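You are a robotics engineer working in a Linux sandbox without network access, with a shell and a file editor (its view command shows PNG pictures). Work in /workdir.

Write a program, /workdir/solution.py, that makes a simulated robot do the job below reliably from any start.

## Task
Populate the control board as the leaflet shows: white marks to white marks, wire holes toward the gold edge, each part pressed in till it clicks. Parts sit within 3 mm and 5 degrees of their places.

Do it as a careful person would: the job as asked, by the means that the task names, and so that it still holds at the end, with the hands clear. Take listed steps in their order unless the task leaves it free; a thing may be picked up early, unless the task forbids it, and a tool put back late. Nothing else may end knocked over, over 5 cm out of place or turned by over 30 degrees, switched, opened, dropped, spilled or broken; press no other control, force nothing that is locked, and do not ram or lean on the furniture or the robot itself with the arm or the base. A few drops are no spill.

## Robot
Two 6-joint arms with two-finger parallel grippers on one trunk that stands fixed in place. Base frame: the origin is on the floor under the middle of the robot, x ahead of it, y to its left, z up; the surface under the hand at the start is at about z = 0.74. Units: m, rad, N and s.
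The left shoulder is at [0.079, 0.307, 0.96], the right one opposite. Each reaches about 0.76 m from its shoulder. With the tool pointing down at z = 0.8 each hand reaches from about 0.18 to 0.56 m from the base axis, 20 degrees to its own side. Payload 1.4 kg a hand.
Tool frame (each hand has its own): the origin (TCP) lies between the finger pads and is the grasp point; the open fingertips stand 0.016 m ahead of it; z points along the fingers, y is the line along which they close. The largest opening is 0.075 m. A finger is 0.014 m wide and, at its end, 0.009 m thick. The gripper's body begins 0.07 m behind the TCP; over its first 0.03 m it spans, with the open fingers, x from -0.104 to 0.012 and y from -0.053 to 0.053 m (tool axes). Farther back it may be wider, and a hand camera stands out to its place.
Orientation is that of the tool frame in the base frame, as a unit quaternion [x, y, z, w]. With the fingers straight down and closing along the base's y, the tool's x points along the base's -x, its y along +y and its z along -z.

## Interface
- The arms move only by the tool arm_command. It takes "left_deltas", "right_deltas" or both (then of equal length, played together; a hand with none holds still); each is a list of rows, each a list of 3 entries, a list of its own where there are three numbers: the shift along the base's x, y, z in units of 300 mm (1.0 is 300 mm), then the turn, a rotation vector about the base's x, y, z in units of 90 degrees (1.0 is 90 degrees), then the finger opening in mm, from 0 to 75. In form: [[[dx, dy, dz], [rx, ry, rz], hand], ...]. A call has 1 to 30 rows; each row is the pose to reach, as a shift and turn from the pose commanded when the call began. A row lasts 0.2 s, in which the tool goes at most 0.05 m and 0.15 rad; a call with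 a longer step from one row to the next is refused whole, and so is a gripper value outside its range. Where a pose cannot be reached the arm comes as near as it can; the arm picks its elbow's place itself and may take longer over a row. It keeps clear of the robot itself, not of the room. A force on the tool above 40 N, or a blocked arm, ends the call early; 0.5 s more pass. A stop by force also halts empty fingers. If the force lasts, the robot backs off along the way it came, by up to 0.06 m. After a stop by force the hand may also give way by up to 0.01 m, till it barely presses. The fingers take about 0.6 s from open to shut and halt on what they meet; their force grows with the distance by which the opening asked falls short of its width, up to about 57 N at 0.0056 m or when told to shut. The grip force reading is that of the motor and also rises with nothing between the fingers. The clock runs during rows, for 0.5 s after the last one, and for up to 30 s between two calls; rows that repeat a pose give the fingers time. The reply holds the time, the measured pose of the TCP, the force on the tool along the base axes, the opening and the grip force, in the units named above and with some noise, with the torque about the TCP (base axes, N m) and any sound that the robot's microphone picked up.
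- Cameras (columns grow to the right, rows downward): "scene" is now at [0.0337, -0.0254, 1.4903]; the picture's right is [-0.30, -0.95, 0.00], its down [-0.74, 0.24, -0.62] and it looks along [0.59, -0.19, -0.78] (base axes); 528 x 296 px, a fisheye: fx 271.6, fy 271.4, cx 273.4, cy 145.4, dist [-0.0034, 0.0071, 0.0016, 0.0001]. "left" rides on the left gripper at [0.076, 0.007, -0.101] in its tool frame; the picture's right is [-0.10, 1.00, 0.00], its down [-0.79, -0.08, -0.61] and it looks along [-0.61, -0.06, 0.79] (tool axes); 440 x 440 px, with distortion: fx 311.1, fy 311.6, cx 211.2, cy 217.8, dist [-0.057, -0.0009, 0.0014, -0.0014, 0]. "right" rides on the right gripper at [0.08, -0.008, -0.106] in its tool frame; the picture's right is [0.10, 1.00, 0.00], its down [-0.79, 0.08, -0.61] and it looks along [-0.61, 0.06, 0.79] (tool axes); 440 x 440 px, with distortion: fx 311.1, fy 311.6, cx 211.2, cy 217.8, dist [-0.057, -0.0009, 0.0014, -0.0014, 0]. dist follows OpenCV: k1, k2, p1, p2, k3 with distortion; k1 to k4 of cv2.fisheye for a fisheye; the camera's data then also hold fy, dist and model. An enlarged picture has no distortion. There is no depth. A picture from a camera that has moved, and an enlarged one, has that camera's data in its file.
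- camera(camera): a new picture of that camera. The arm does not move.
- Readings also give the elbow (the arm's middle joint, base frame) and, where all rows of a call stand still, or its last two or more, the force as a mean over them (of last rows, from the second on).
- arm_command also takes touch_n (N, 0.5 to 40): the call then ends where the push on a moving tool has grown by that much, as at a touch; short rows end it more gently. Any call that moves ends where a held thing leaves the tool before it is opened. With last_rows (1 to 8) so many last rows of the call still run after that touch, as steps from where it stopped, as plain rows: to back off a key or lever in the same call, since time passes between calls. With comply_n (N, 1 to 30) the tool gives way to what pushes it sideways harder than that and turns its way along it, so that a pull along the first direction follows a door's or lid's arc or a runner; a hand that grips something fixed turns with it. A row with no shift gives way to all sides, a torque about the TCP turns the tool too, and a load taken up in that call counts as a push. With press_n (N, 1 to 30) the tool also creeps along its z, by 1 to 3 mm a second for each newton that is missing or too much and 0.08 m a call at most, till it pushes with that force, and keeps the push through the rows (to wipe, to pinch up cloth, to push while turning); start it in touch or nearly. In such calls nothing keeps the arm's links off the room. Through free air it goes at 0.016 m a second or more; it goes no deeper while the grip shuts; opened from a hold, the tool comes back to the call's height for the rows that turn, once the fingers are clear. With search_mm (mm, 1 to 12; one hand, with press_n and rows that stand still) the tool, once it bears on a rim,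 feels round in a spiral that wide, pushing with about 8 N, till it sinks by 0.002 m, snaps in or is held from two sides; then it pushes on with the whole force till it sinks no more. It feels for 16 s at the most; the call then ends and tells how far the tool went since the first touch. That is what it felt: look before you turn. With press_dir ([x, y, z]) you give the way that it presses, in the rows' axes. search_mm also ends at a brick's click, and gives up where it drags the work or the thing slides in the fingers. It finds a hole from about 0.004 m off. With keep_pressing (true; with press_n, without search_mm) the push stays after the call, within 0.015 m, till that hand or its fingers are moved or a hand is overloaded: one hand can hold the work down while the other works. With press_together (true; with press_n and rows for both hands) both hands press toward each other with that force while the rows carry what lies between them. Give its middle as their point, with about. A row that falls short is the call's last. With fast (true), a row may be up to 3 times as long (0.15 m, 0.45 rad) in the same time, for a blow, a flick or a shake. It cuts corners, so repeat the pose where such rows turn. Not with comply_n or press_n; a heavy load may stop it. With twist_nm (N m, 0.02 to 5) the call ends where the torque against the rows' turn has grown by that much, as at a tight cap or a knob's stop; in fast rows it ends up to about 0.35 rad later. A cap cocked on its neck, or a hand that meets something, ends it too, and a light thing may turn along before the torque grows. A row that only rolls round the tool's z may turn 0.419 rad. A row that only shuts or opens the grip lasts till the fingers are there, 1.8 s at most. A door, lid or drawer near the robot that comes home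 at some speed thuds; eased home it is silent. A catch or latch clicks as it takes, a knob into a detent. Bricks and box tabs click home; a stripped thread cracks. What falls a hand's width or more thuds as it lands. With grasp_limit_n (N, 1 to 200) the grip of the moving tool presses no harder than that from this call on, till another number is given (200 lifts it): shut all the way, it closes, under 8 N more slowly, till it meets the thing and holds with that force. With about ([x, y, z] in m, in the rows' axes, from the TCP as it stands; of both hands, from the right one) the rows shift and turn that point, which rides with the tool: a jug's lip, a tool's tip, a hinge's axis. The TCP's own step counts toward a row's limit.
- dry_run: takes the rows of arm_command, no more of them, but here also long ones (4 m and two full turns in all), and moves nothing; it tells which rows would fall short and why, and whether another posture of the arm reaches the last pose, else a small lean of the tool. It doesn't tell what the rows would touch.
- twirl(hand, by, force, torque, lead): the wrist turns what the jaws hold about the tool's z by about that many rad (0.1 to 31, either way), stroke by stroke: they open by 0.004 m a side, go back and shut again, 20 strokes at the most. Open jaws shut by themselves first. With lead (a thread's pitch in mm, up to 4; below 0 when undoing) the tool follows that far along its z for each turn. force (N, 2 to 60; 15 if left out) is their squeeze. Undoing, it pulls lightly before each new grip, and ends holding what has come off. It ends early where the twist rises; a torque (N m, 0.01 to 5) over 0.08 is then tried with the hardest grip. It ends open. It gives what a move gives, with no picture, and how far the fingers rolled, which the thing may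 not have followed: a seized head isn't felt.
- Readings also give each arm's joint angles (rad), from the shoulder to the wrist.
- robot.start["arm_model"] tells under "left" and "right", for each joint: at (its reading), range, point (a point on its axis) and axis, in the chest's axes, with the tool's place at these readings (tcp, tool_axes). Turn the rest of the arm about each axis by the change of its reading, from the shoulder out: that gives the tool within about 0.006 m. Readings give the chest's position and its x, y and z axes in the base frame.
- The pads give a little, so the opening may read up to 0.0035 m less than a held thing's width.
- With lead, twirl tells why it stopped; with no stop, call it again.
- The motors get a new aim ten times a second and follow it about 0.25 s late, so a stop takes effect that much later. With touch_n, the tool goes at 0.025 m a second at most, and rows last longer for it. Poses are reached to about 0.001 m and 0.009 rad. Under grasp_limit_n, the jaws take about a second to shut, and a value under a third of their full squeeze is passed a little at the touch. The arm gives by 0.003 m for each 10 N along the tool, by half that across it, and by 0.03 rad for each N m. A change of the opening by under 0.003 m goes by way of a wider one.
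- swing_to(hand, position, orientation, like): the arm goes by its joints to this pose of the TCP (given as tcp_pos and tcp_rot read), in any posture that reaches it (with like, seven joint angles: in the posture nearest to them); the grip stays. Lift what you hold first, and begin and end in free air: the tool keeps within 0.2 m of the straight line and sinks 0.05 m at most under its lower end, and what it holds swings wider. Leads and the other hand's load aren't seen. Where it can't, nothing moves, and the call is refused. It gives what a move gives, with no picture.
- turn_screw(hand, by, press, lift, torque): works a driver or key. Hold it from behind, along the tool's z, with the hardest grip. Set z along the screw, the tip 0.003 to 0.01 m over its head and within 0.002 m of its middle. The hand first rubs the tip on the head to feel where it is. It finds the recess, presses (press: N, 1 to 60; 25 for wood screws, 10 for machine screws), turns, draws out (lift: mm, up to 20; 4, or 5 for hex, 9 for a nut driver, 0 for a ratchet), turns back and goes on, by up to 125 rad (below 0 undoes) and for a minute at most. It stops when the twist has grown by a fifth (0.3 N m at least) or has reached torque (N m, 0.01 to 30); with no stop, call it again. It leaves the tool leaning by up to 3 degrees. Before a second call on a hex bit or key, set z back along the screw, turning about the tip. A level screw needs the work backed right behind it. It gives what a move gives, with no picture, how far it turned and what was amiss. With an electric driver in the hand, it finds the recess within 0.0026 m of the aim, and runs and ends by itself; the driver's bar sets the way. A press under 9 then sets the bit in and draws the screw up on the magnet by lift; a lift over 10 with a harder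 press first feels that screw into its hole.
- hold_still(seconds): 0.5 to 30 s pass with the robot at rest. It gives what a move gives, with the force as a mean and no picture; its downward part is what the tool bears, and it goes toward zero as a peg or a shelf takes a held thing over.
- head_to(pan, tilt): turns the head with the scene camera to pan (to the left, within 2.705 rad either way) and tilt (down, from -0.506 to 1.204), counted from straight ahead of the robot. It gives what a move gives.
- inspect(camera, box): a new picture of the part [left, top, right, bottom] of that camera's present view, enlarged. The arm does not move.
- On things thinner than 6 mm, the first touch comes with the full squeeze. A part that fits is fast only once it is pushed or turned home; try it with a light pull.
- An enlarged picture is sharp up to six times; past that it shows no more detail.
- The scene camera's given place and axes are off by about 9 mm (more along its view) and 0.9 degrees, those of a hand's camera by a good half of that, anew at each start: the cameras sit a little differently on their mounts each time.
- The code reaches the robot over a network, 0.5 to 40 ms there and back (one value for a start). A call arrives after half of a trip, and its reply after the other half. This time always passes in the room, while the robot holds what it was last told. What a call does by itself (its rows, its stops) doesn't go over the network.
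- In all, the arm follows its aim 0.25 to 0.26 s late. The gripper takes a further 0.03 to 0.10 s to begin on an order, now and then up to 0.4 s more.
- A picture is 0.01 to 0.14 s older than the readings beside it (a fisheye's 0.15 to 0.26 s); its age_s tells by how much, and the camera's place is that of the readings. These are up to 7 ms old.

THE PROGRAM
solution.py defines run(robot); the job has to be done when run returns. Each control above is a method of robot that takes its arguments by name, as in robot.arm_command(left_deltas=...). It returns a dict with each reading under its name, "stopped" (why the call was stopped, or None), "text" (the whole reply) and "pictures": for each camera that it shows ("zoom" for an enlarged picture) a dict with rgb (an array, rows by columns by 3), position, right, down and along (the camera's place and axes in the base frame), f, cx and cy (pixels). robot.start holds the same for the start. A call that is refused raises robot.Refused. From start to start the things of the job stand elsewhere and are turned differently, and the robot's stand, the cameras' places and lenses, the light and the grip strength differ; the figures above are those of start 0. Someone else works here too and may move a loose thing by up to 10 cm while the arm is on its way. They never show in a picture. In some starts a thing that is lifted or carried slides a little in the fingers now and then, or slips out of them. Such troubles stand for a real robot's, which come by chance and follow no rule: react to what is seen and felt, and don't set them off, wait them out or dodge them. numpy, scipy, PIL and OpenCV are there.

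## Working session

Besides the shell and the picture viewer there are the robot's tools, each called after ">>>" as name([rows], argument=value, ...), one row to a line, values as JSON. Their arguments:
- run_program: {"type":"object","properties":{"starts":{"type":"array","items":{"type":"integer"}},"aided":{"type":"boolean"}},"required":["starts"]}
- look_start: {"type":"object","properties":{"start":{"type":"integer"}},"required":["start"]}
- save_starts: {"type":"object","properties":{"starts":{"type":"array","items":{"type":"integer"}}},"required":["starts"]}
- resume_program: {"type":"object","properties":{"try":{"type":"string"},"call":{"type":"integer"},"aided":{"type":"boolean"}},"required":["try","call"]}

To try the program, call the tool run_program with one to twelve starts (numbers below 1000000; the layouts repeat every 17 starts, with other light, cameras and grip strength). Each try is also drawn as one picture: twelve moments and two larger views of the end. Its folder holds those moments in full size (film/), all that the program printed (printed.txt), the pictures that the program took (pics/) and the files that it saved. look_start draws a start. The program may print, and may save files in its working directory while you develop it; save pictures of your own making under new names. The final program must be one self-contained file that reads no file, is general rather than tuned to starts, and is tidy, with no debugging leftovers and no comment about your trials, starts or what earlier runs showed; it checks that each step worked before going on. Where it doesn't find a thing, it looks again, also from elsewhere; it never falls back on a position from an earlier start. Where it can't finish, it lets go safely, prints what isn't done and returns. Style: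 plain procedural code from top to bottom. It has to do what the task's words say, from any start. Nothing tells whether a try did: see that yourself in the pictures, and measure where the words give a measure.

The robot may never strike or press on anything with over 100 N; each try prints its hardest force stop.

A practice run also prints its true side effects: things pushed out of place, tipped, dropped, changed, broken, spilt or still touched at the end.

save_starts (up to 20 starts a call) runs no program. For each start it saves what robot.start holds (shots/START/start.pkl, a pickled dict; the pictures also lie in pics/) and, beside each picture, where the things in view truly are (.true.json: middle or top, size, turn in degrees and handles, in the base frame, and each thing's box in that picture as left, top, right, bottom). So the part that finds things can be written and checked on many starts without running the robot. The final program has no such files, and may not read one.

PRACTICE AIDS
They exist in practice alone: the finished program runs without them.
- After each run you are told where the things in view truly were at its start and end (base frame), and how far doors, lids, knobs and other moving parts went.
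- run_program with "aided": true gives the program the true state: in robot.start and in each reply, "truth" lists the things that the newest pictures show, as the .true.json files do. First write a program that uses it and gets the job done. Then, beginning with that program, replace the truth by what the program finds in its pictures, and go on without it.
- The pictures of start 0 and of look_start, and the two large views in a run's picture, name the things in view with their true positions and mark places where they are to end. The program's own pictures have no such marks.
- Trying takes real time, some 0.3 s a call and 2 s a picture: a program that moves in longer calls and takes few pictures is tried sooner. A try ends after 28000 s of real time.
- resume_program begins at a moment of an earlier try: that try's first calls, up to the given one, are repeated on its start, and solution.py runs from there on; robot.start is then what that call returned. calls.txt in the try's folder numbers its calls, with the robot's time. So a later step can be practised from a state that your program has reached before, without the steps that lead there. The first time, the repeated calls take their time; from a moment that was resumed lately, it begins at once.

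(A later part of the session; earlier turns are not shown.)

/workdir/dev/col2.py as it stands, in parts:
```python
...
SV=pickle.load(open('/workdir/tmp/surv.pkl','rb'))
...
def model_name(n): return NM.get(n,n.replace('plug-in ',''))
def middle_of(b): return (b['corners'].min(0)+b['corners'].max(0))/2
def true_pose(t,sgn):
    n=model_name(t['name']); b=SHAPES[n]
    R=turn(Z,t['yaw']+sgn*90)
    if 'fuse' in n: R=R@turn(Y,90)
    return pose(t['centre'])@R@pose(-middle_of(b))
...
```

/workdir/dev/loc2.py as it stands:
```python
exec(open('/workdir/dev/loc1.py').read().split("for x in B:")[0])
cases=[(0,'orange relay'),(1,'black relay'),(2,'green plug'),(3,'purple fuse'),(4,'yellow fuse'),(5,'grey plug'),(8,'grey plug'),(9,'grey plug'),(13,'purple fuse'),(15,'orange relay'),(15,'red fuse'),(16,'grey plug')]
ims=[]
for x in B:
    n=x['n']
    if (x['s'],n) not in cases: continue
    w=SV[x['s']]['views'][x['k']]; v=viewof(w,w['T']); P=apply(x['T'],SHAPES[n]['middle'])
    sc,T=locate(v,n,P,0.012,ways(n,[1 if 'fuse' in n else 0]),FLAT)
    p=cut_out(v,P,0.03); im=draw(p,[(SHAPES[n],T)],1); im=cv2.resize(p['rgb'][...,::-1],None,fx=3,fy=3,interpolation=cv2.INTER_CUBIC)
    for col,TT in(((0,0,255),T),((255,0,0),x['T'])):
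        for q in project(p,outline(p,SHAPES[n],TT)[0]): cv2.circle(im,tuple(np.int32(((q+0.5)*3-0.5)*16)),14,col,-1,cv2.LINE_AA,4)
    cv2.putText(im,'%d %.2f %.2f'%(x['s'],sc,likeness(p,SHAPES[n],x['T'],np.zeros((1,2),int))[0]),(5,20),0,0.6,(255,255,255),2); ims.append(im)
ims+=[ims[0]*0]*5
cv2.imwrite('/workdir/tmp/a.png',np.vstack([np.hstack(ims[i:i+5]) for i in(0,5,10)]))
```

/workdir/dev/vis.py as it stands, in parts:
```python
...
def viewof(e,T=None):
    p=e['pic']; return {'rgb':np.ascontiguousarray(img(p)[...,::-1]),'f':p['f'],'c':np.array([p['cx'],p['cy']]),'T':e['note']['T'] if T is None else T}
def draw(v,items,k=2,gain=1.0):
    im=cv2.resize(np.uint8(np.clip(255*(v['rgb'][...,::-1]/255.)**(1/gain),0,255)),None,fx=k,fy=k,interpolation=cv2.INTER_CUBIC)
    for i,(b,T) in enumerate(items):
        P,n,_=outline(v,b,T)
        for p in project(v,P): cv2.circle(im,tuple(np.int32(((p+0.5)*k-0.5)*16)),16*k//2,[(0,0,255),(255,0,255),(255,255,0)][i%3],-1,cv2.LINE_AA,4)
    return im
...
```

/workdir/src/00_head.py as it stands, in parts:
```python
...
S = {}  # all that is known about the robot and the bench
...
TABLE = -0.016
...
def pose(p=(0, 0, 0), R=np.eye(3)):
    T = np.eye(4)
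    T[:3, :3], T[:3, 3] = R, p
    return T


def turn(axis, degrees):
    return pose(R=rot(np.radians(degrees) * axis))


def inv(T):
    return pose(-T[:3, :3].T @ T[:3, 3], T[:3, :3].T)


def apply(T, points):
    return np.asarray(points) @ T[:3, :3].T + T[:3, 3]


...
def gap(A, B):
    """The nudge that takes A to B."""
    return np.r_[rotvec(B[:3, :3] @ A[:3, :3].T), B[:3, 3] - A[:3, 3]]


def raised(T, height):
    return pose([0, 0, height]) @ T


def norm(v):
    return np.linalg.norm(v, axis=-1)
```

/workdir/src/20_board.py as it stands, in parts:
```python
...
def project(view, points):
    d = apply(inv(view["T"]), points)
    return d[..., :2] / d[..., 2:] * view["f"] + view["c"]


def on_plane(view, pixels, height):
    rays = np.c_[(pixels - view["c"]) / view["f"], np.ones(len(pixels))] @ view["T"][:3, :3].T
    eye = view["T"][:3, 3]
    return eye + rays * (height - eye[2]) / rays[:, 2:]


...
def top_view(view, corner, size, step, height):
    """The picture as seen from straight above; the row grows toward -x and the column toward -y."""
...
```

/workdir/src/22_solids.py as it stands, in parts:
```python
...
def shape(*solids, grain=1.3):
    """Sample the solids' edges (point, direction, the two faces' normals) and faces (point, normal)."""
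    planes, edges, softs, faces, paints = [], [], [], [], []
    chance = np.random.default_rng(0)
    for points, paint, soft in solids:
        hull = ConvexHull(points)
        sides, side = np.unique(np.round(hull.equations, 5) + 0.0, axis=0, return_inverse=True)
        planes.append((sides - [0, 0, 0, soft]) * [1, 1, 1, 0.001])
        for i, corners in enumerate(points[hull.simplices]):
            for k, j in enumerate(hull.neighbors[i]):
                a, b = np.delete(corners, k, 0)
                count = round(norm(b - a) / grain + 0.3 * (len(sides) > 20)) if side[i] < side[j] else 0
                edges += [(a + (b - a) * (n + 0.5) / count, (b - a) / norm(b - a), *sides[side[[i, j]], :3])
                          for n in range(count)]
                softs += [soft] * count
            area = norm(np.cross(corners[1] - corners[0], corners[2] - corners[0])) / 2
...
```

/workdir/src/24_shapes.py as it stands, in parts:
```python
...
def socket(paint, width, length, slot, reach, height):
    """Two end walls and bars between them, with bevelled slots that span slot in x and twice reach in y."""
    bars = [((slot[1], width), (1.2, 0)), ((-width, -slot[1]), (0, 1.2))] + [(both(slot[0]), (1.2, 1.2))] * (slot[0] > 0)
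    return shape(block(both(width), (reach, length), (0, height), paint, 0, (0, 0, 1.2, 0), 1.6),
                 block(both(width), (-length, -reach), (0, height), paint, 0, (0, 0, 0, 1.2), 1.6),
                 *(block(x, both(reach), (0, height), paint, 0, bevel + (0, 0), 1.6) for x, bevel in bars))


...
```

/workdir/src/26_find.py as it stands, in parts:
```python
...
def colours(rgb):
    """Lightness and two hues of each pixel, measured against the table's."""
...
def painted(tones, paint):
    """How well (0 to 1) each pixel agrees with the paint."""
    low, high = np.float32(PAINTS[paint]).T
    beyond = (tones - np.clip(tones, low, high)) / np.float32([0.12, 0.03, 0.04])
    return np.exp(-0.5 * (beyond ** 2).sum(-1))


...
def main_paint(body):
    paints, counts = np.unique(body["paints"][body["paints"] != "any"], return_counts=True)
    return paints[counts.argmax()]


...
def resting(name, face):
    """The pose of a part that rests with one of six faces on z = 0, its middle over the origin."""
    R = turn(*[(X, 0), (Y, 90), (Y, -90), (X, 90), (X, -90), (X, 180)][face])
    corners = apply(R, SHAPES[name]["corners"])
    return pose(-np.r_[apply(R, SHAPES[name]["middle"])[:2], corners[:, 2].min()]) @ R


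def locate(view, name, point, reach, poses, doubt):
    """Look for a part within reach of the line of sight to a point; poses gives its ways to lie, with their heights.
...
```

View /workdir/tmp/a.png

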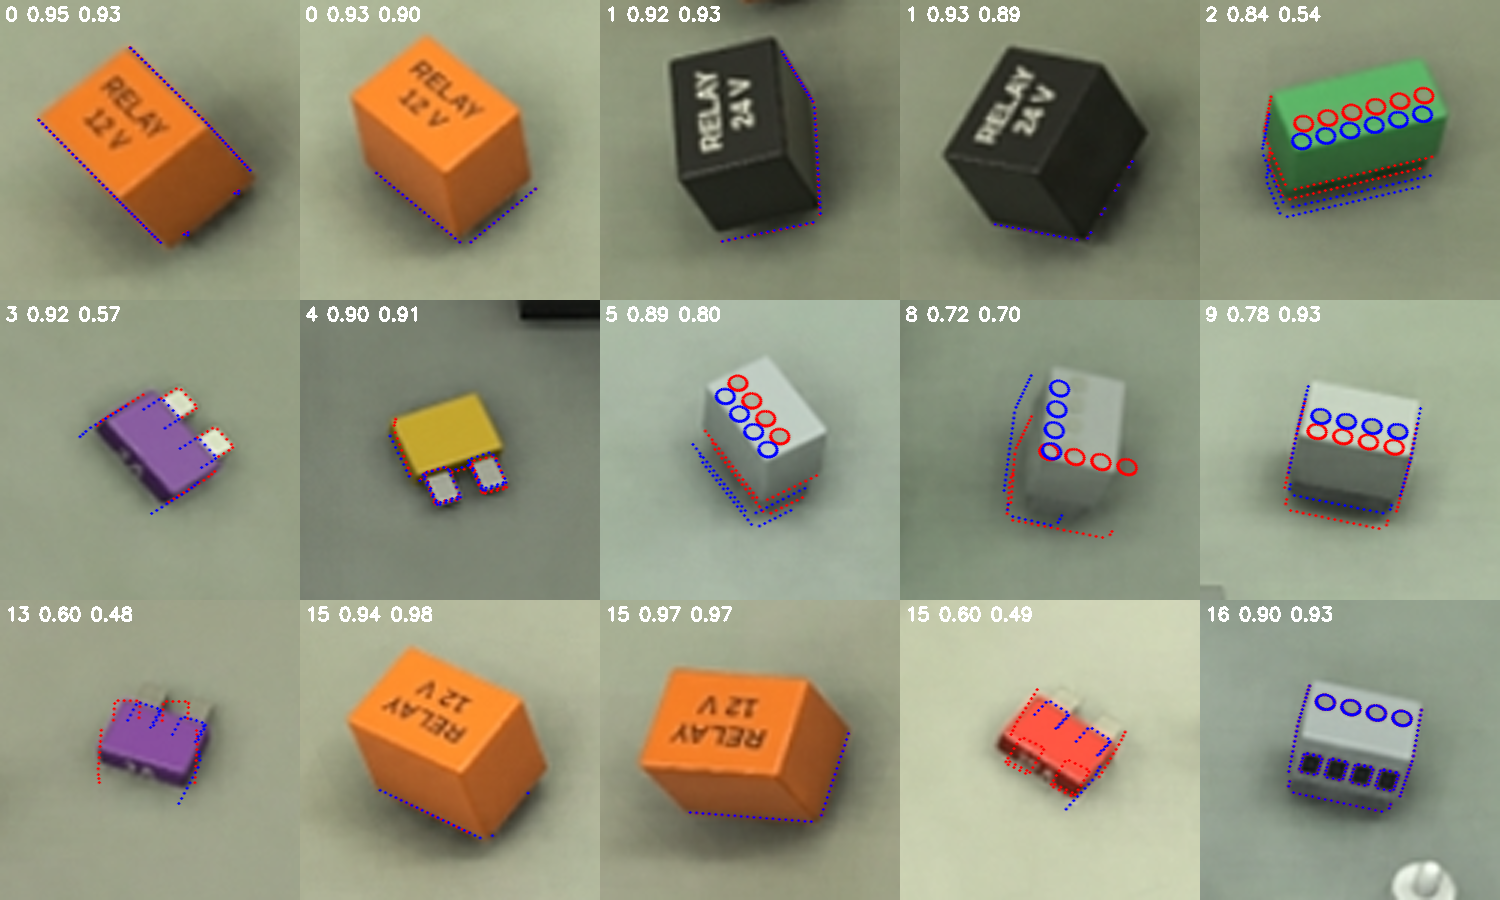

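```bash
cd /workdir && sed -i 's/planes.append((sides - \[0, 0, 0, soft\])/planes.append((sides - [0, 0, 0, 0.7 * soft])/' src/22_solids.py && python3 dev/col2.py >/dev/null && python3 dev/loc1.py && python3 dev/loc2.py
```

```text
bad 3 green plug 0.8170285786821712 0.048043894212096976 4.174109834494621
bad 9 yellow fuse 0.9000048505374445 0.8513390427992857 2.437614887993749
long chip     17 score min 0.91 med 0.93 | ang max 0.1 pos max 0.1 | margin min 0.05 rival max 0.88
short chip    17 score min 0.91 med 0.92 | ang max 0.1 pos max 0.1 | margin min 0.18 rival max 0.75
black relay   34 score min 0.75 med 0.93 | ang max 0.6 pos max 0.4 | margin min 0.18 rival max 0.75
orange relay  34 score min 0.90 med 0.95 | ang max 0.5 pos max 0.4 | margin min 0.43 rival max 0.52
red fuse      17 score min 0.72 med 0.86 | ang max 0.6 pos max 0.1 | margin min 0.43 rival max 0.40
yellow fuse   17 score min 0.83 med 0.90 | ang max 0.9 pos max 2.4 | margin min 0.83 rival max 0.00
purple fuse   17 score min 0.88 med 0.91 | ang max 0.9 pos max 0.1 | margin min 0.88 rival max 0.00
green plug    17 score min 0.80 med 0.86 | ang max 0.2 pos max 4.2 | margin min 0.80 rival max 0.00
grey plug     17 score min 0.75 med 0.91 | ang max 0.5 pos max 0.1 | margin min 0.09 rival max 0.73
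spacer        34 score min 0.85 med 0.88 | ang max 0.0 pos max 0.5 | margin min 0.20 rival max 0.67
display       11 score min 0.81 med 0.91 | ang max 0.0 pos max 0.4 | margin min 0.81 rival max 0.00
124.71127414703369
```

View /workdir/tmp/a.png

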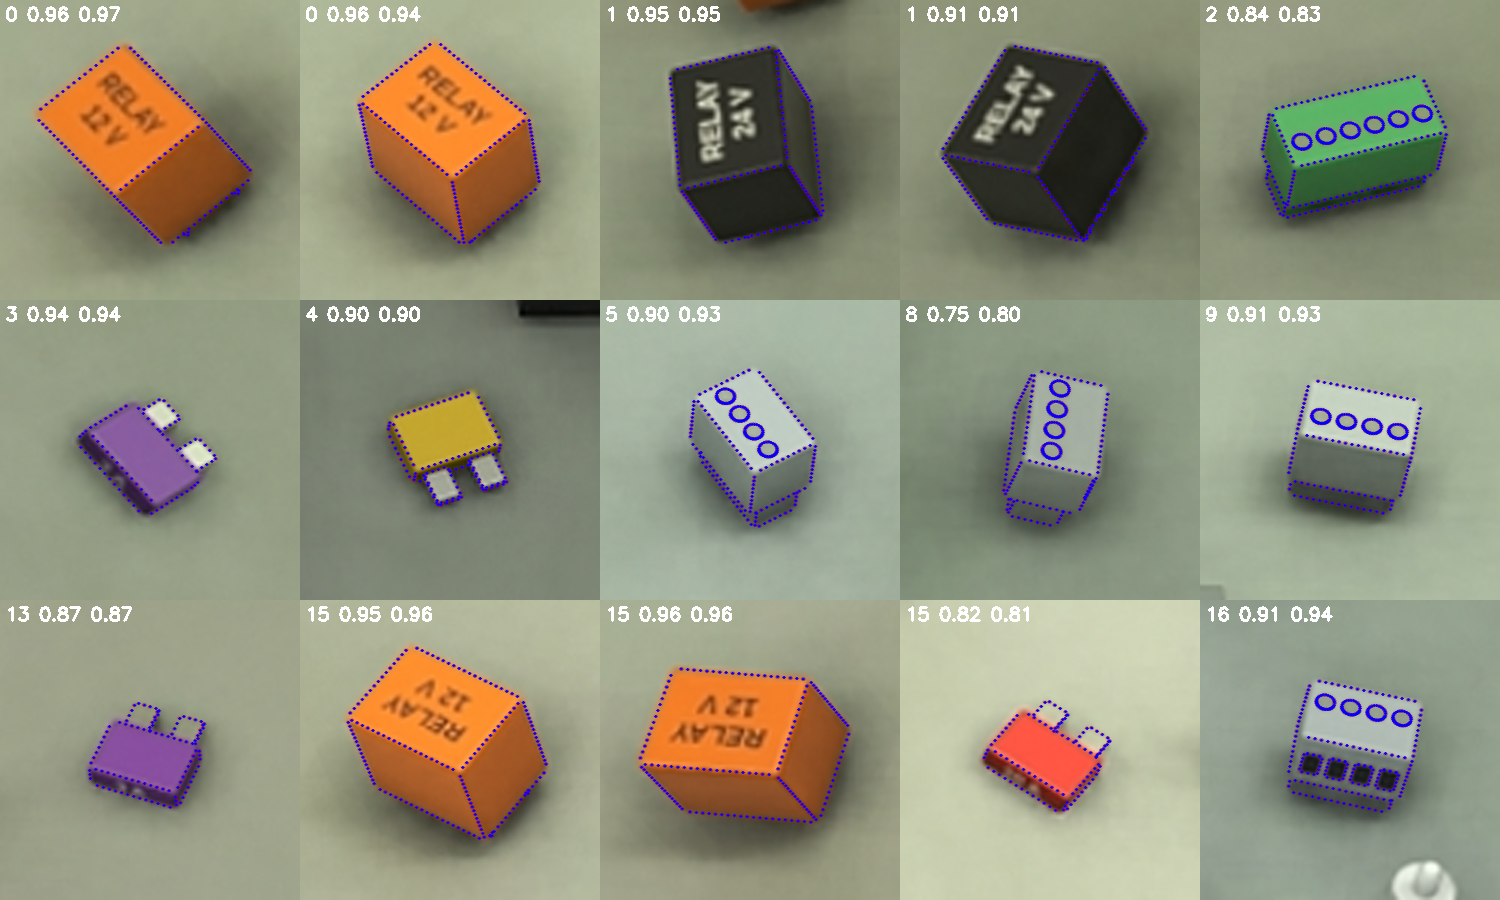

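```bash
cd /workdir && cat > src/25_job.py <<'EOF'


def at(x, y, z):
    return pose(np.array([x, y, z]) / 1000)


SOCKETS = {"U1": ("U1", at(0, 68, 0)), "U2": ("U2", at(0, -22, 0)),
           "C1": ("C", at(-52, 88, 0)), "C2": ("C", at(-52, 24, 0)), "C3": ("C", at(-52, -40, 0)),
           "K1": ("K", at(58, 100, 0)), "K2": ("K", at(58, 54, 0)), "K3": ("K", at(58, 8, 0)), "K4": ("K", at(58, -38, 0)),
           "10 A": ("F", at(-12, -99, 0)), "20 A": ("F", at(-39, -99, 0)), "3 A": ("F", at(-66, -99, 0)),
           "J4": ("J4", at(26, -96, 0)), "J6": ("J6", at(66, -96, 0)),
           "left pin": ("pin", at(0, 110, 0)), "right pin": ("pin", at(0, 26, 0))}

# The leaflet's steps: the part, its socket, and its pose in that socket.
LYING = at(0, 23, 11) @ turn(X, 90)
JOB = [("long chip", "U1", at(0, 0, 0.5)), ("short chip", "U2", at(0, 0, 0.5)),
       ("capacitor", "C1", LYING), ("capacitor", "C2", LYING), ("capacitor", "C3", LYING),
       ("black relay", "K1", at(0, 0, 1.5)), ("orange relay", "K2", at(0, 0, 1.5)),
       ("orange relay", "K3", at(0, 0, 1.5)), ("black relay", "K4", at(0, 0, 1.5)),
       ("red fuse", "10 A", at(0, 0, 1)), ("yellow fuse", "20 A", at(0, 0, 1)), ("purple fuse", "3 A", at(0, 0, 1)),
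       ("grey plug", "J4", at(0, 0, 0.5)), ("green plug", "J6", at(0, 0, 0.5)),
       ("spacer", "left pin", at(0, 0, 0)), ("spacer", "right pin", at(0, 0, 0)),
       ("display", "right pin", at(0, 42, 21.8))]

# The faces that each kind of part can rest on (see resting), the usual one first.
RESTS = {"chip": (0, 5, 1, 2), "capacitor": (0, 3, 5), "relay": (0, 1, 3, 5), "fuse": (1, 3, 5),
         "plug": (0, 1, 2, 3, 4, 5), "spacer": (0, 3), "display": (0, 5)}
ROUND = ("capacitor", "spacer")


def kind(name):
    return name.split()[-1]
EOF
cat > src/28_survey.py <<'EOF'


# ---------------------------------------------------------------- surveying the bench

FLAT = np.diag([0.002, 0.002, 0.1, 0.003, 0.003, 0.0003]) ** 2


def ways_to_lie(name, faces, floor):
    return [raised(turn(Z, yaw) @ resting(name, face), floor) for face in faces
            for yaw in np.arange(0, 360, 360 if name in ROUND and face in (0, 5) else 7.5)]


def screens(things):
    return [(SHAPES[thing["name"]], thing["T"], 0) for thing in things]


def find_leaflet(view):
    """The pose of the leaflet's stand, from the long edge at its foot where the picture turns brighter."""
    corner, step = np.array([0.42, 0.44]), 0.002
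    top = np.log(top_view(view, corner, (0.28, 0.88), step, TABLE).mean(2, dtype=np.float32) + 12)
    lit = cv2.blur(top, (1, 3))
    rise = np.clip(np.roll(lit, 3, 0) - np.roll(lit, -5, 0), 0, 0.2) * (np.roll(top, -8, 0) > 3)
    best = []
    for degrees in range(-24, 25):
        slant = cv2.getRotationMatrix2D((220, 70), degrees, 1)
        line = cv2.blur(cv2.warpAffine(rise, slant, rise.shape[::-1]), (210, 3))[10:-10]
        _, strength, _, (u, v) = cv2.minMaxLoc(line)
        best.append((strength, -degrees, corner - step * (cv2.invertAffineTransform(slant) @ [u, v + 10, 1])[::-1]))
    strength, degrees, middle = max(best, key=lambda line: line[0])
    return pose(np.r_[middle, 0]) @ turn(Z, degrees) if strength > 0.08 else None


def spots_like(views, name, known):
    """The points of the table where something of this thing's colours lies, each with the view that shows it best."""
    body, spots = SHAPES[name], []
    for view in views:
        if "colours" not in view:
            view["colours"] = colours(view["rgb"])[::2, ::2]
            rows, columns = np.indices(view["colours"].shape[:2]).reshape(2, -1)
            view["places"] = on_plane(view, 2.0 * np.c_[columns, rows], TABLE + 0.008).reshape(view["colours"].shape)
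        tones, places = view["colours"], view["places"]
        scale = np.median(norm(np.diff(places[len(places) // 2], axis=0)))
        free = np.uint8((places[..., 0] > -0.145) & (places[..., 0] < 0.36) & (abs(places[..., 1] - 0.01) < 0.6))
        for thing in known:
            for hull in SHAPES[thing["name"]]["hulls"]:
                hull = apply(thing["T"], hull)
                if apply(inv(view["T"]), hull)[:, 2].min() > 0.02:
                    cv2.fillConvexPoly(free, cv2.convexHull(np.int32(project(view, hull) / 2 + 0.5)), 0)
        free = cv2.erode(free, np.ones((5, 5)))
        edgy = cv2.morphologyEx(tones[..., 0], cv2.MORPH_GRADIENT, np.ones((3, 3))) > 0.11
        busy = cv2.morphologyEx(np.uint8(edgy) * free, cv2.MORPH_CLOSE, np.ones((2 * int(0.007 / scale) + 1,) * 2))
        layers = {paint: painted(tones, paint) * (busy if paint in ("white", "grey", "metal") else free)
                  for paint in set(body["paints"]) - {"any"}}
        widths = np.array([0.008, 0.04] if kind(name) == "rack" else [0.35 * body["radius"]] * 2) / scale
        mass, own = (cv2.GaussianBlur(layer, (0, 0), widths[1], sigmaY=widths[0])
                     for layer in (np.max(list(layers.values()), 0), layers[main_paint(body)]))
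        for i, j in np.argwhere((mass == cv2.dilate(mass, np.ones((9, 9)))) & (mass > 0.25) & (own > 0.1)):
            spots.append((min(i, j, len(mass) - i, len(mass) - j) * scale, places[i, j], view))
    spots.sort(key=lambda spot: -spot[0])
    apart = 0.07 if kind(name) == "rack" else max(0.015, body["radius"])
    return [spot[1:] for k, spot in enumerate(spots) if all(norm(spot[1] - other[1]) > apart for other in spots[:k])]


def middle_of(thing):
    return apply(thing["T"], SHAPES[thing["name"]]["middle"])


def floor_under(point):
    """The height at which a part stands at this point: in the capacitors' rack it is a little over the table."""
    for thing in S["fixed"]:
        if thing["name"] == "capacitor rack" and (abs(apply(inv(thing["T"]), point)[:2]) < [0.025, 0.075]).all():
            return TABLE + 0.004
    return TABLE


def survey(views, names):
    """Find things of these names on the table, as many of each as are listed, and as far as the views show them."""
    found, names = [], list(names)
    for usual, enough in ((True, 0.86), (False, 0.62)):
        fits = []
        for name in set(names):
            for point, view in spots_like(views, name, S["fixed"] + S["loose"] + found):
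                if kind(name) == "rack":
                    poses, reach = [np.eye(4)], 0.03
                else:
                    floor = floor_under(point) if name == "capacitor" else TABLE
                    poses, reach = ways_to_lie(name, RESTS[kind(name)][:1 if usual else None], floor), 0.015
                fits.append((*locate(dict(view, screens=screens(S["fixed"])), name, point, reach, poses, FLAT), name))
        for score, T, name in sorted(fits, key=lambda fit: -fit[0]):
            thing = {"name": name, "T": T, "score": score}
            if score > enough and name in names and all(norm(middle_of(thing) - middle_of(other)) > 0.014 for other in found):
                found.append(thing)
                names.remove(name)
    return found
EOF
cat > dev/sv1.py <<'EOF'
exec(open('/workdir/dev/col2.py').read().split("if __name__")[0])
import time
ims=[]
for s in map(int,sys.argv[1:]):
    t0=time.time()
    V=[viewof(w,w['T']) for w in SV[s]['views']]
    S['fixed']=[dict(name='frame',T=np.eye(4))]; S['loose']=[]
    L=find_leaflet(V[-1]); S['fixed'].append(dict(name='leaflet',T=L))
    racks=survey(V[1:9],['capacitor rack','fuse rack']); S['fixed']+=racks; t1=time.time()
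    F=survey(V[1:9],[j[0] for j in JOB])
    msg=[]
    for t in SV[s]['things']:
        n=model_name(t['name']); c=[f for f in F if f['name']==n and norm(middle_of(f)-t['centre'])<0.003]
        if not c: msg.append('MISS '+n); continue
        a=np.degrees(gap(true_pose(t,-1 if 'fuse' in n else 1),c[0]['T'])[:3])
        if 'relay' in n or n=='display': a[2]=(a[2]+90)%180-90
        if n in ROUND: a[2]=0
        if norm(a)>3: msg.append('ANG %s %s'%(n,a))
    print(s,len(F),'%.1f %.1f s'%(t1-t0,time.time()-t1),[(r['name'][:3],np.round(r['T'][:2,3]*1e3,1).tolist(),round(float(r['score']),2)) for r in racks],'min',min((round(float(f['score']),2),f['name']) for f in F),msg,flush=True)
    ims.append(cv2.resize(draw(V[-1],[(SHAPES['leaflet'],L)],4),(400,400),interpolation=cv2.INTER_AREA))
    p=np.int32(project(V[-1],apply(L,[[0,-.21,TABLE],[0,.21,TABLE],[.15,.21,.26],[.15,-.21,.26]]))*400/528); cv2.polylines(ims[-1],[p],True,(0,0,255),1)
ims+=[ims[0]*0]*10
cv2.imwrite('/workdir/tmp/a%s.png'%sys.argv[1],np.vstack([np.hstack(ims[i:i+5]) for i in(0,5)]))
EOF
export OMP_NUM_THREADS=1 OPENBLAS_NUM_THREADS=1; (python3 dev/sv1.py 0 1 2 3 4 5 6 7 8 > tmp/o1.txt 2>&1 &  python3 dev/sv1.py 9 10 11 12 13 14 15 16 > tmp/o2.txt 2>&1; wait); cat tmp/o1.txt tmp/o2.txt
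```

```text
Traceback (most recent call last):
  File "/workdir/dev/sv1.py", line 9, in <module>
    racks=survey(V[1:9],['capacitor rack','fuse rack']); S['fixed']+=racks; t1=time.time()
  File "/workdir/src/28_survey.py", line 91, in survey
    if score > enough and name in names and all(norm(middle_of(thing) - middle_of(other)) > 0.014 for other in found):
                                            ~~~^^^^^^^^^^^^^^^^^^^^^^^^^^^^^^^^^^^^^^^^^^^^^^^^^^^^^^^^^^^^^^^^^^^^^^
  File "/workdir/src/28_survey.py", line 91, in <genexpr>
    if score > enough and name in names and all(norm(middle_of(thing) - middle_of(other)) > 0.014 for other in found):
                                                     ~~~~~~~~~^^^^^^^
  File "<string>", line 5, in middle_of
KeyError: 'corners'
Traceback (most recent call last):
  File "/workdir/dev/sv1.py", line 9, in <module>
    racks=survey(V[1:9],['capacitor rack','fuse rack']); S['fixed']+=racks; t1=time.time()
  File "/workdir/src/28_survey.py", line 91, in survey
    if score > enough and name in names and all(norm(middle_of(thing) - middle_of(other)) > 0.014 for other in found):
                                            ~~~^^^^^^^^^^^^^^^^^^^^^^^^^^^^^^^^^^^^^^^^^^^^^^^^^^^^^^^^^^^^^^^^^^^^^^
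  File "/workdir/src/28_survey.py", line 91, in <genexpr>
    if score > enough and name in names and all(norm(middle_of(thing) - middle_of(other)) > 0.014 for other in found):
                                                     ~~~~~~~~~^^^^^^^
  File "<string>", line 5, in middle_of
KeyError: 'corners'
```

```bash
cd /workdir && sed -i '/^def middle_of(b)/d; s/middle_of(b)/b["middle"]/' dev/col2.py && export OMP_NUM_THREADS=1 OPENBLAS_NUM_THREADS=1; (python3 dev/sv1.py 0 1 2 3 4 5 6 7 8 > tmp/o1.txt 2>&1 &  python3 dev/sv1.py 9 10 11 12 13 14 15 16 > tmp/o2.txt 2>&1; wait); cat tmp/o1.txt tmp/o2.txt; python3 -c "
import cv2,numpy as np
cv2.imwrite('tmp/a.png',cv2.resize(np.vstack([cv2.imread('tmp/a0.png'),cv2.imread('tmp/a9.png')]),None,fx=0.7,fy=0.7,interpolation=cv2.INTER_AREA))"
```

```text
Still running in the background as job /tmp/bash_jobs.1000/1770016cd821 (pid 2913).
```

View /workdir/tmp/a.png

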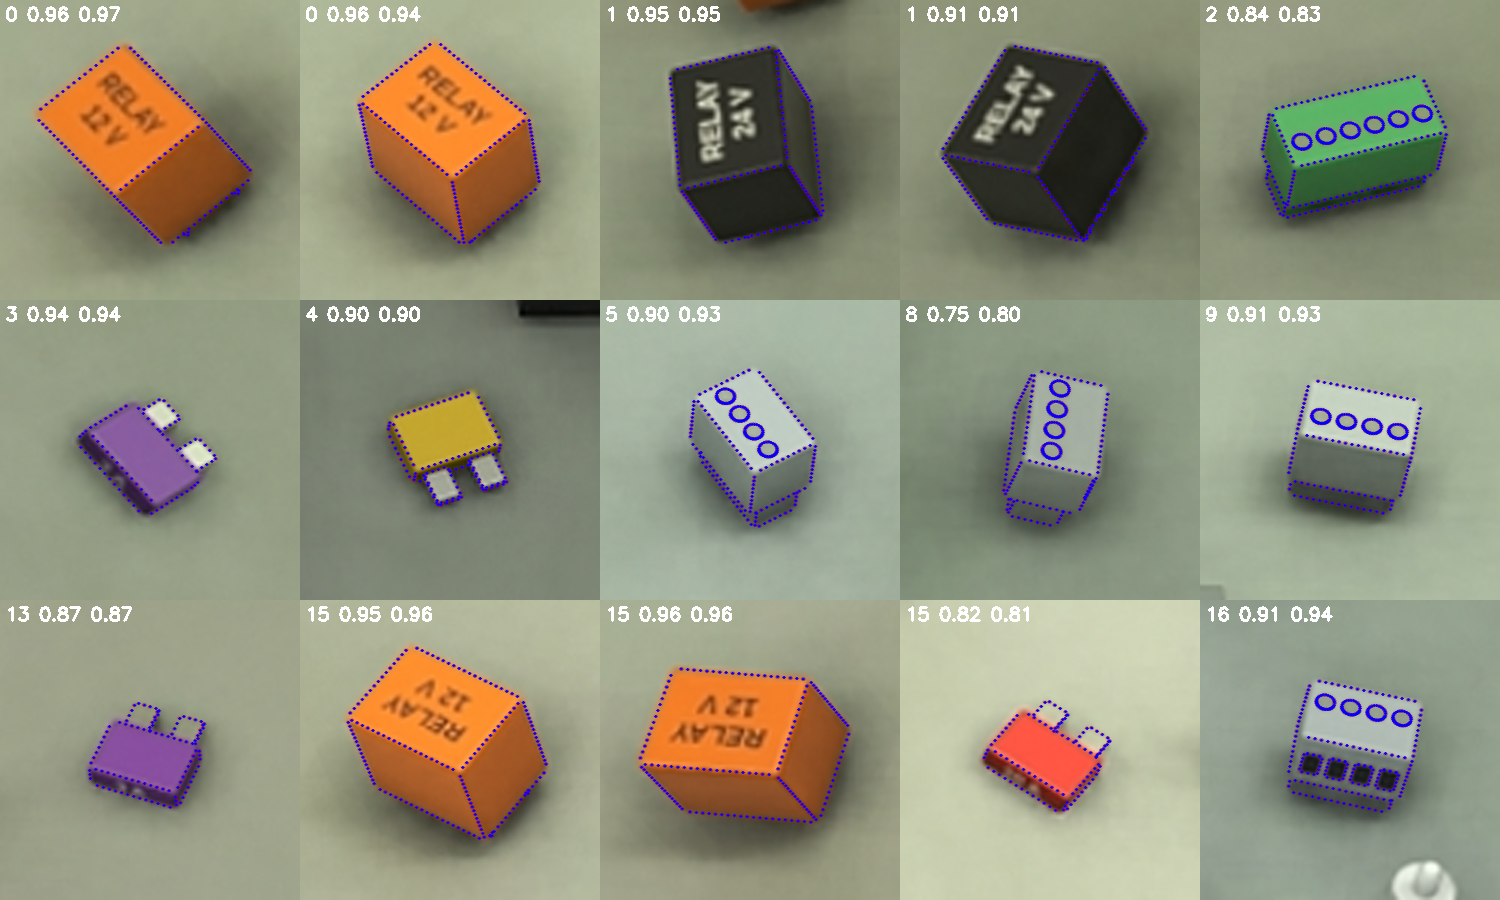

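```bash
cd /workdir && cat tmp/o1.txt tmp/o2.txt; kill -- -$(cat /tmp/bash_jobs.1000/1770016cd821/pid); export OMP_NUM_THREADS=1 OPENBLAS_NUM_THREADS=1; timeout 300 python3 -m cProfile -s cumtime dev/sv1.py 0 | head -40 | cut -c1-200
```

```text
0 14 4.2 50.5 s [('fus', [-64.8, -280.4], 0.89), ('cap', [40.3, -280.4], 0.86)] min (0.78, 'black relay') ['MISS capacitor', 'MISS capacitor', 'MISS capacitor']
1 14 4.9 38.6 s [('cap', [39.7, -280.1], 0.82), ('fus', [-66.0, -279.9], 0.72)] min (0.85, 'green plug') ['MISS capacitor', 'MISS capacitor', 'MISS capacitor', 'MISS green plug']
2 17 4.5 130.8 s [] min (0.63, 'black relay') ['MISS capacitor', 'MISS capacitor', 'MISS capacitor', 'MISS black relay', 'MISS grey plug']
3 13 4.3 56.8 s [('cap', [40.8, -280.3], 0.78), ('fus', [-64.4, -230.5], 0.63)] min (0.71, 'long chip') ['MISS long chip', 'MISS capacitor', 'MISS capacitor', 'MISS capacitor', 'MISS green plug', 'MISS display']
4 14 4.5 33.7 s [('cap', [39.3, -280.6], 0.77), ('fus', [-64.1, -280.7], 0.69)] min (0.87, 'spacer') ['MISS capacitor', 'MISS capacitor', 'MISS capacitor']
5 14 3.2 40.5 s [('fus', [-65.1, -279.8], 0.88), ('cap', [40.1, -279.6], 0.77)] min (0.82, 'red fuse') ['MISS capacitor', 'MISS capacitor', 'MISS capacitor']
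6 13 3.7 52.5 s [('fus', [-65.0, -280.0], 0.87), ('cap', [40.2, -280.0], 0.82)] min (0.8, 'display') ['MISS capacitor', 'MISS capacitor', 'MISS capacitor', 'MISS red fuse']
7 14 4.6 49.8 s [('fus', [-64.4, -280.3], 0.92), ('cap', [40.6, -280.4], 0.86)] min (0.82, 'orange relay') ['MISS capacitor', 'MISS capacitor', 'MISS capacitor', 'MISS green plug']
9 13 2.7 49.5 s [('fus', [-65.2, -280.5], 0.91), ('cap', [39.4, -280.5], 0.87)] min (0.72, 'long chip') ['MISS long chip', 'MISS capacitor', 'MISS capacitor', 'MISS display', 'MISS capacitor']
10 14 5.4 55.0 s [('cap', [40.1, -280.5], 0.83), ('fus', [-65.7, -280.1], 0.66)] min (0.67, 'display') ['MISS capacitor', 'MISS capacitor', 'MISS capacitor']
11 13 4.5 38.0 s [('fus', [-65.2, -280.5], 0.81), ('cap', [40.1, -280.5], 0.68)] min (0.86, 'grey plug') ['MISS capacitor', 'MISS capacitor', 'MISS capacitor']
12 12 3.4 51.4 s [('fus', [-65.2, -280.7], 0.89), ('cap', [40.1, -280.7], 0.84)] min (0.79, 'green plug') ['MISS capacitor', 'MISS capacitor', 'MISS capacitor', 'MISS red fuse', 'ANG green plug [-155.3419  -90.9324   -0.0051]']
13 14 3.1 42.7 s [('fus', [-64.9, -280.1], 0.88), ('cap', [40.2, -280.2], 0.82)] min (0.84, 'yellow fuse') ['MISS capacitor', 'MISS capacitor', 'MISS capacitor']
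14 13 2.6 49.5 s [('fus', [-65.5, -280.7], 0.9), ('cap', [39.6, -280.6], 0.86)] min (0.75, 'black relay') ['MISS capacitor', 'MISS capacitor', 'MISS capacitor']
15 13 2.3 105.6 s [('cap', [40.5, -280.5], 0.86), ('fus', [-64.7, -280.8], 0.83)] min (0.78, 'display') ['MISS capacitor', 'MISS capacitor', 'MISS capacitor', 'MISS black relay', 'MISS grey plug']
16 13 2.2 55.9 s [('fus', [-64.5, -280.8], 0.88), ('cap', [40.7, -280.7], 0.86)] min (0.83, 'green plug') ['MISS capacitor', 'MISS capacitor', 'MISS capacitor']
0 14 3.0 60.7 s [('fus', [-64.8, -280.4], 0.89), ('cap', [40.3, -280.4], 0.86)] min (0.78, 'black relay') ['MISS capacitor', 'MISS capacitor', 'MISS capacitor']
         5203060 function calls (5188427 primitive calls) in 66.677 seconds

   Ordered by: cumulative time

   ncalls  tottime  percall  cumtime  percall filename:lineno(function)
    392/1    0.013    0.000   66.679   66.679 {built-in method builtins.exec}
        1    0.001    0.001   66.679   66.679 sv1.py:1(<module>)
        2    0.022    0.011   63.482   31.741 28_survey.py:76(survey)
      122    0.296    0.002   59.763    0.490 26_find.py:90(locate)
     4346    2.841    0.001   42.382    0.010 26_find.py:54(likeness)
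     9644    1.709    0.000   34.024    0.004 22_solids.py:65(in_sight)
    48062   19.023    0.000   30.746    0.001 22_solids.py:55(hides)
     5298    2.089    0.000   25.611    0.005 22_solids.py:74(outline)
      634    1.147    0.002   11.283    0.018 22_solids.py:115(fit_shape)
    96150    9.398    0.000    9.398    0.000 {method 'reduceat' of 'numpy.ufunc' objects}
   280492    6.810    0.000    6.810    0.000 {method 'reduce' of 'numpy.ufunc' objects}
      122    0.324    0.003    4.485    0.037 26_find.py:33(cut_out)
     1598    1.104    0.001    3.795    0.002 26_find.py:26(painted)
      951    0.997    0.001    3.393    0.004 22_solids.py:100(edges_near)
    55671    0.104    0.000    3.168    0.000 {method 'sum' of 'numpy.ndarray' objects}
    55671    0.046    0.000    3.064    0.000 _methods.py:49(_sum)
       17    0.233    0.014    3.032    0.178 28_survey.py:33(spots_like)
        1    0.000    0.000    2.934    2.934 <string>:1(<module>)
    99656    1.398    0.000    2.838    0.000 00_head.py:37(inv)
    41077    0.801    0.000    2.573    0.000 20_board.py:28(project)
       56    0.006    0.000    2.416    0.043 __init__.py:1(<module>)
    19679    0.055    0.000    2.043    0.000 {method 'mean' of 'numpy.ndarray' objects}
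    20205    0.411    0.000    2.007    0.000 _methods.py:117(_mean)
        1    0.006    0.006    1.996    1.996 24_shapes.py:1(<module>)
       26    0.821    0.032    1.971    0.076 22_solids.py:23(shape)
   124817    0.634    0.000    1.736    0.000 00_head.py:27(pose)
    40426    0.109    0.000    1.682    0.000 fromnumeric.py:51(_wrapfunc)
    51284    0.164    0.000    1.497    0.000 00_head.py:59(norm)
     1866    1.394    0.001    1.394    0.001 {GaussianBlur}
     1600    0.010    0.000    1.321    0.001 fromnumeric.py:2241(clip)
    51284    0.590    0.000    1.319    0.000 _linalg.py:2623(norm)
     1600    0.004    0.000    1.305    0.001 {method 'clip' of 'numpy.ndarray' objects}
     1600    1.301    0.001    1.301    0.001 _methods.py:98(_clip)
    11425    0.075    0.000    1.289    0.000 _arraysetops_impl.py:145(unique)
```

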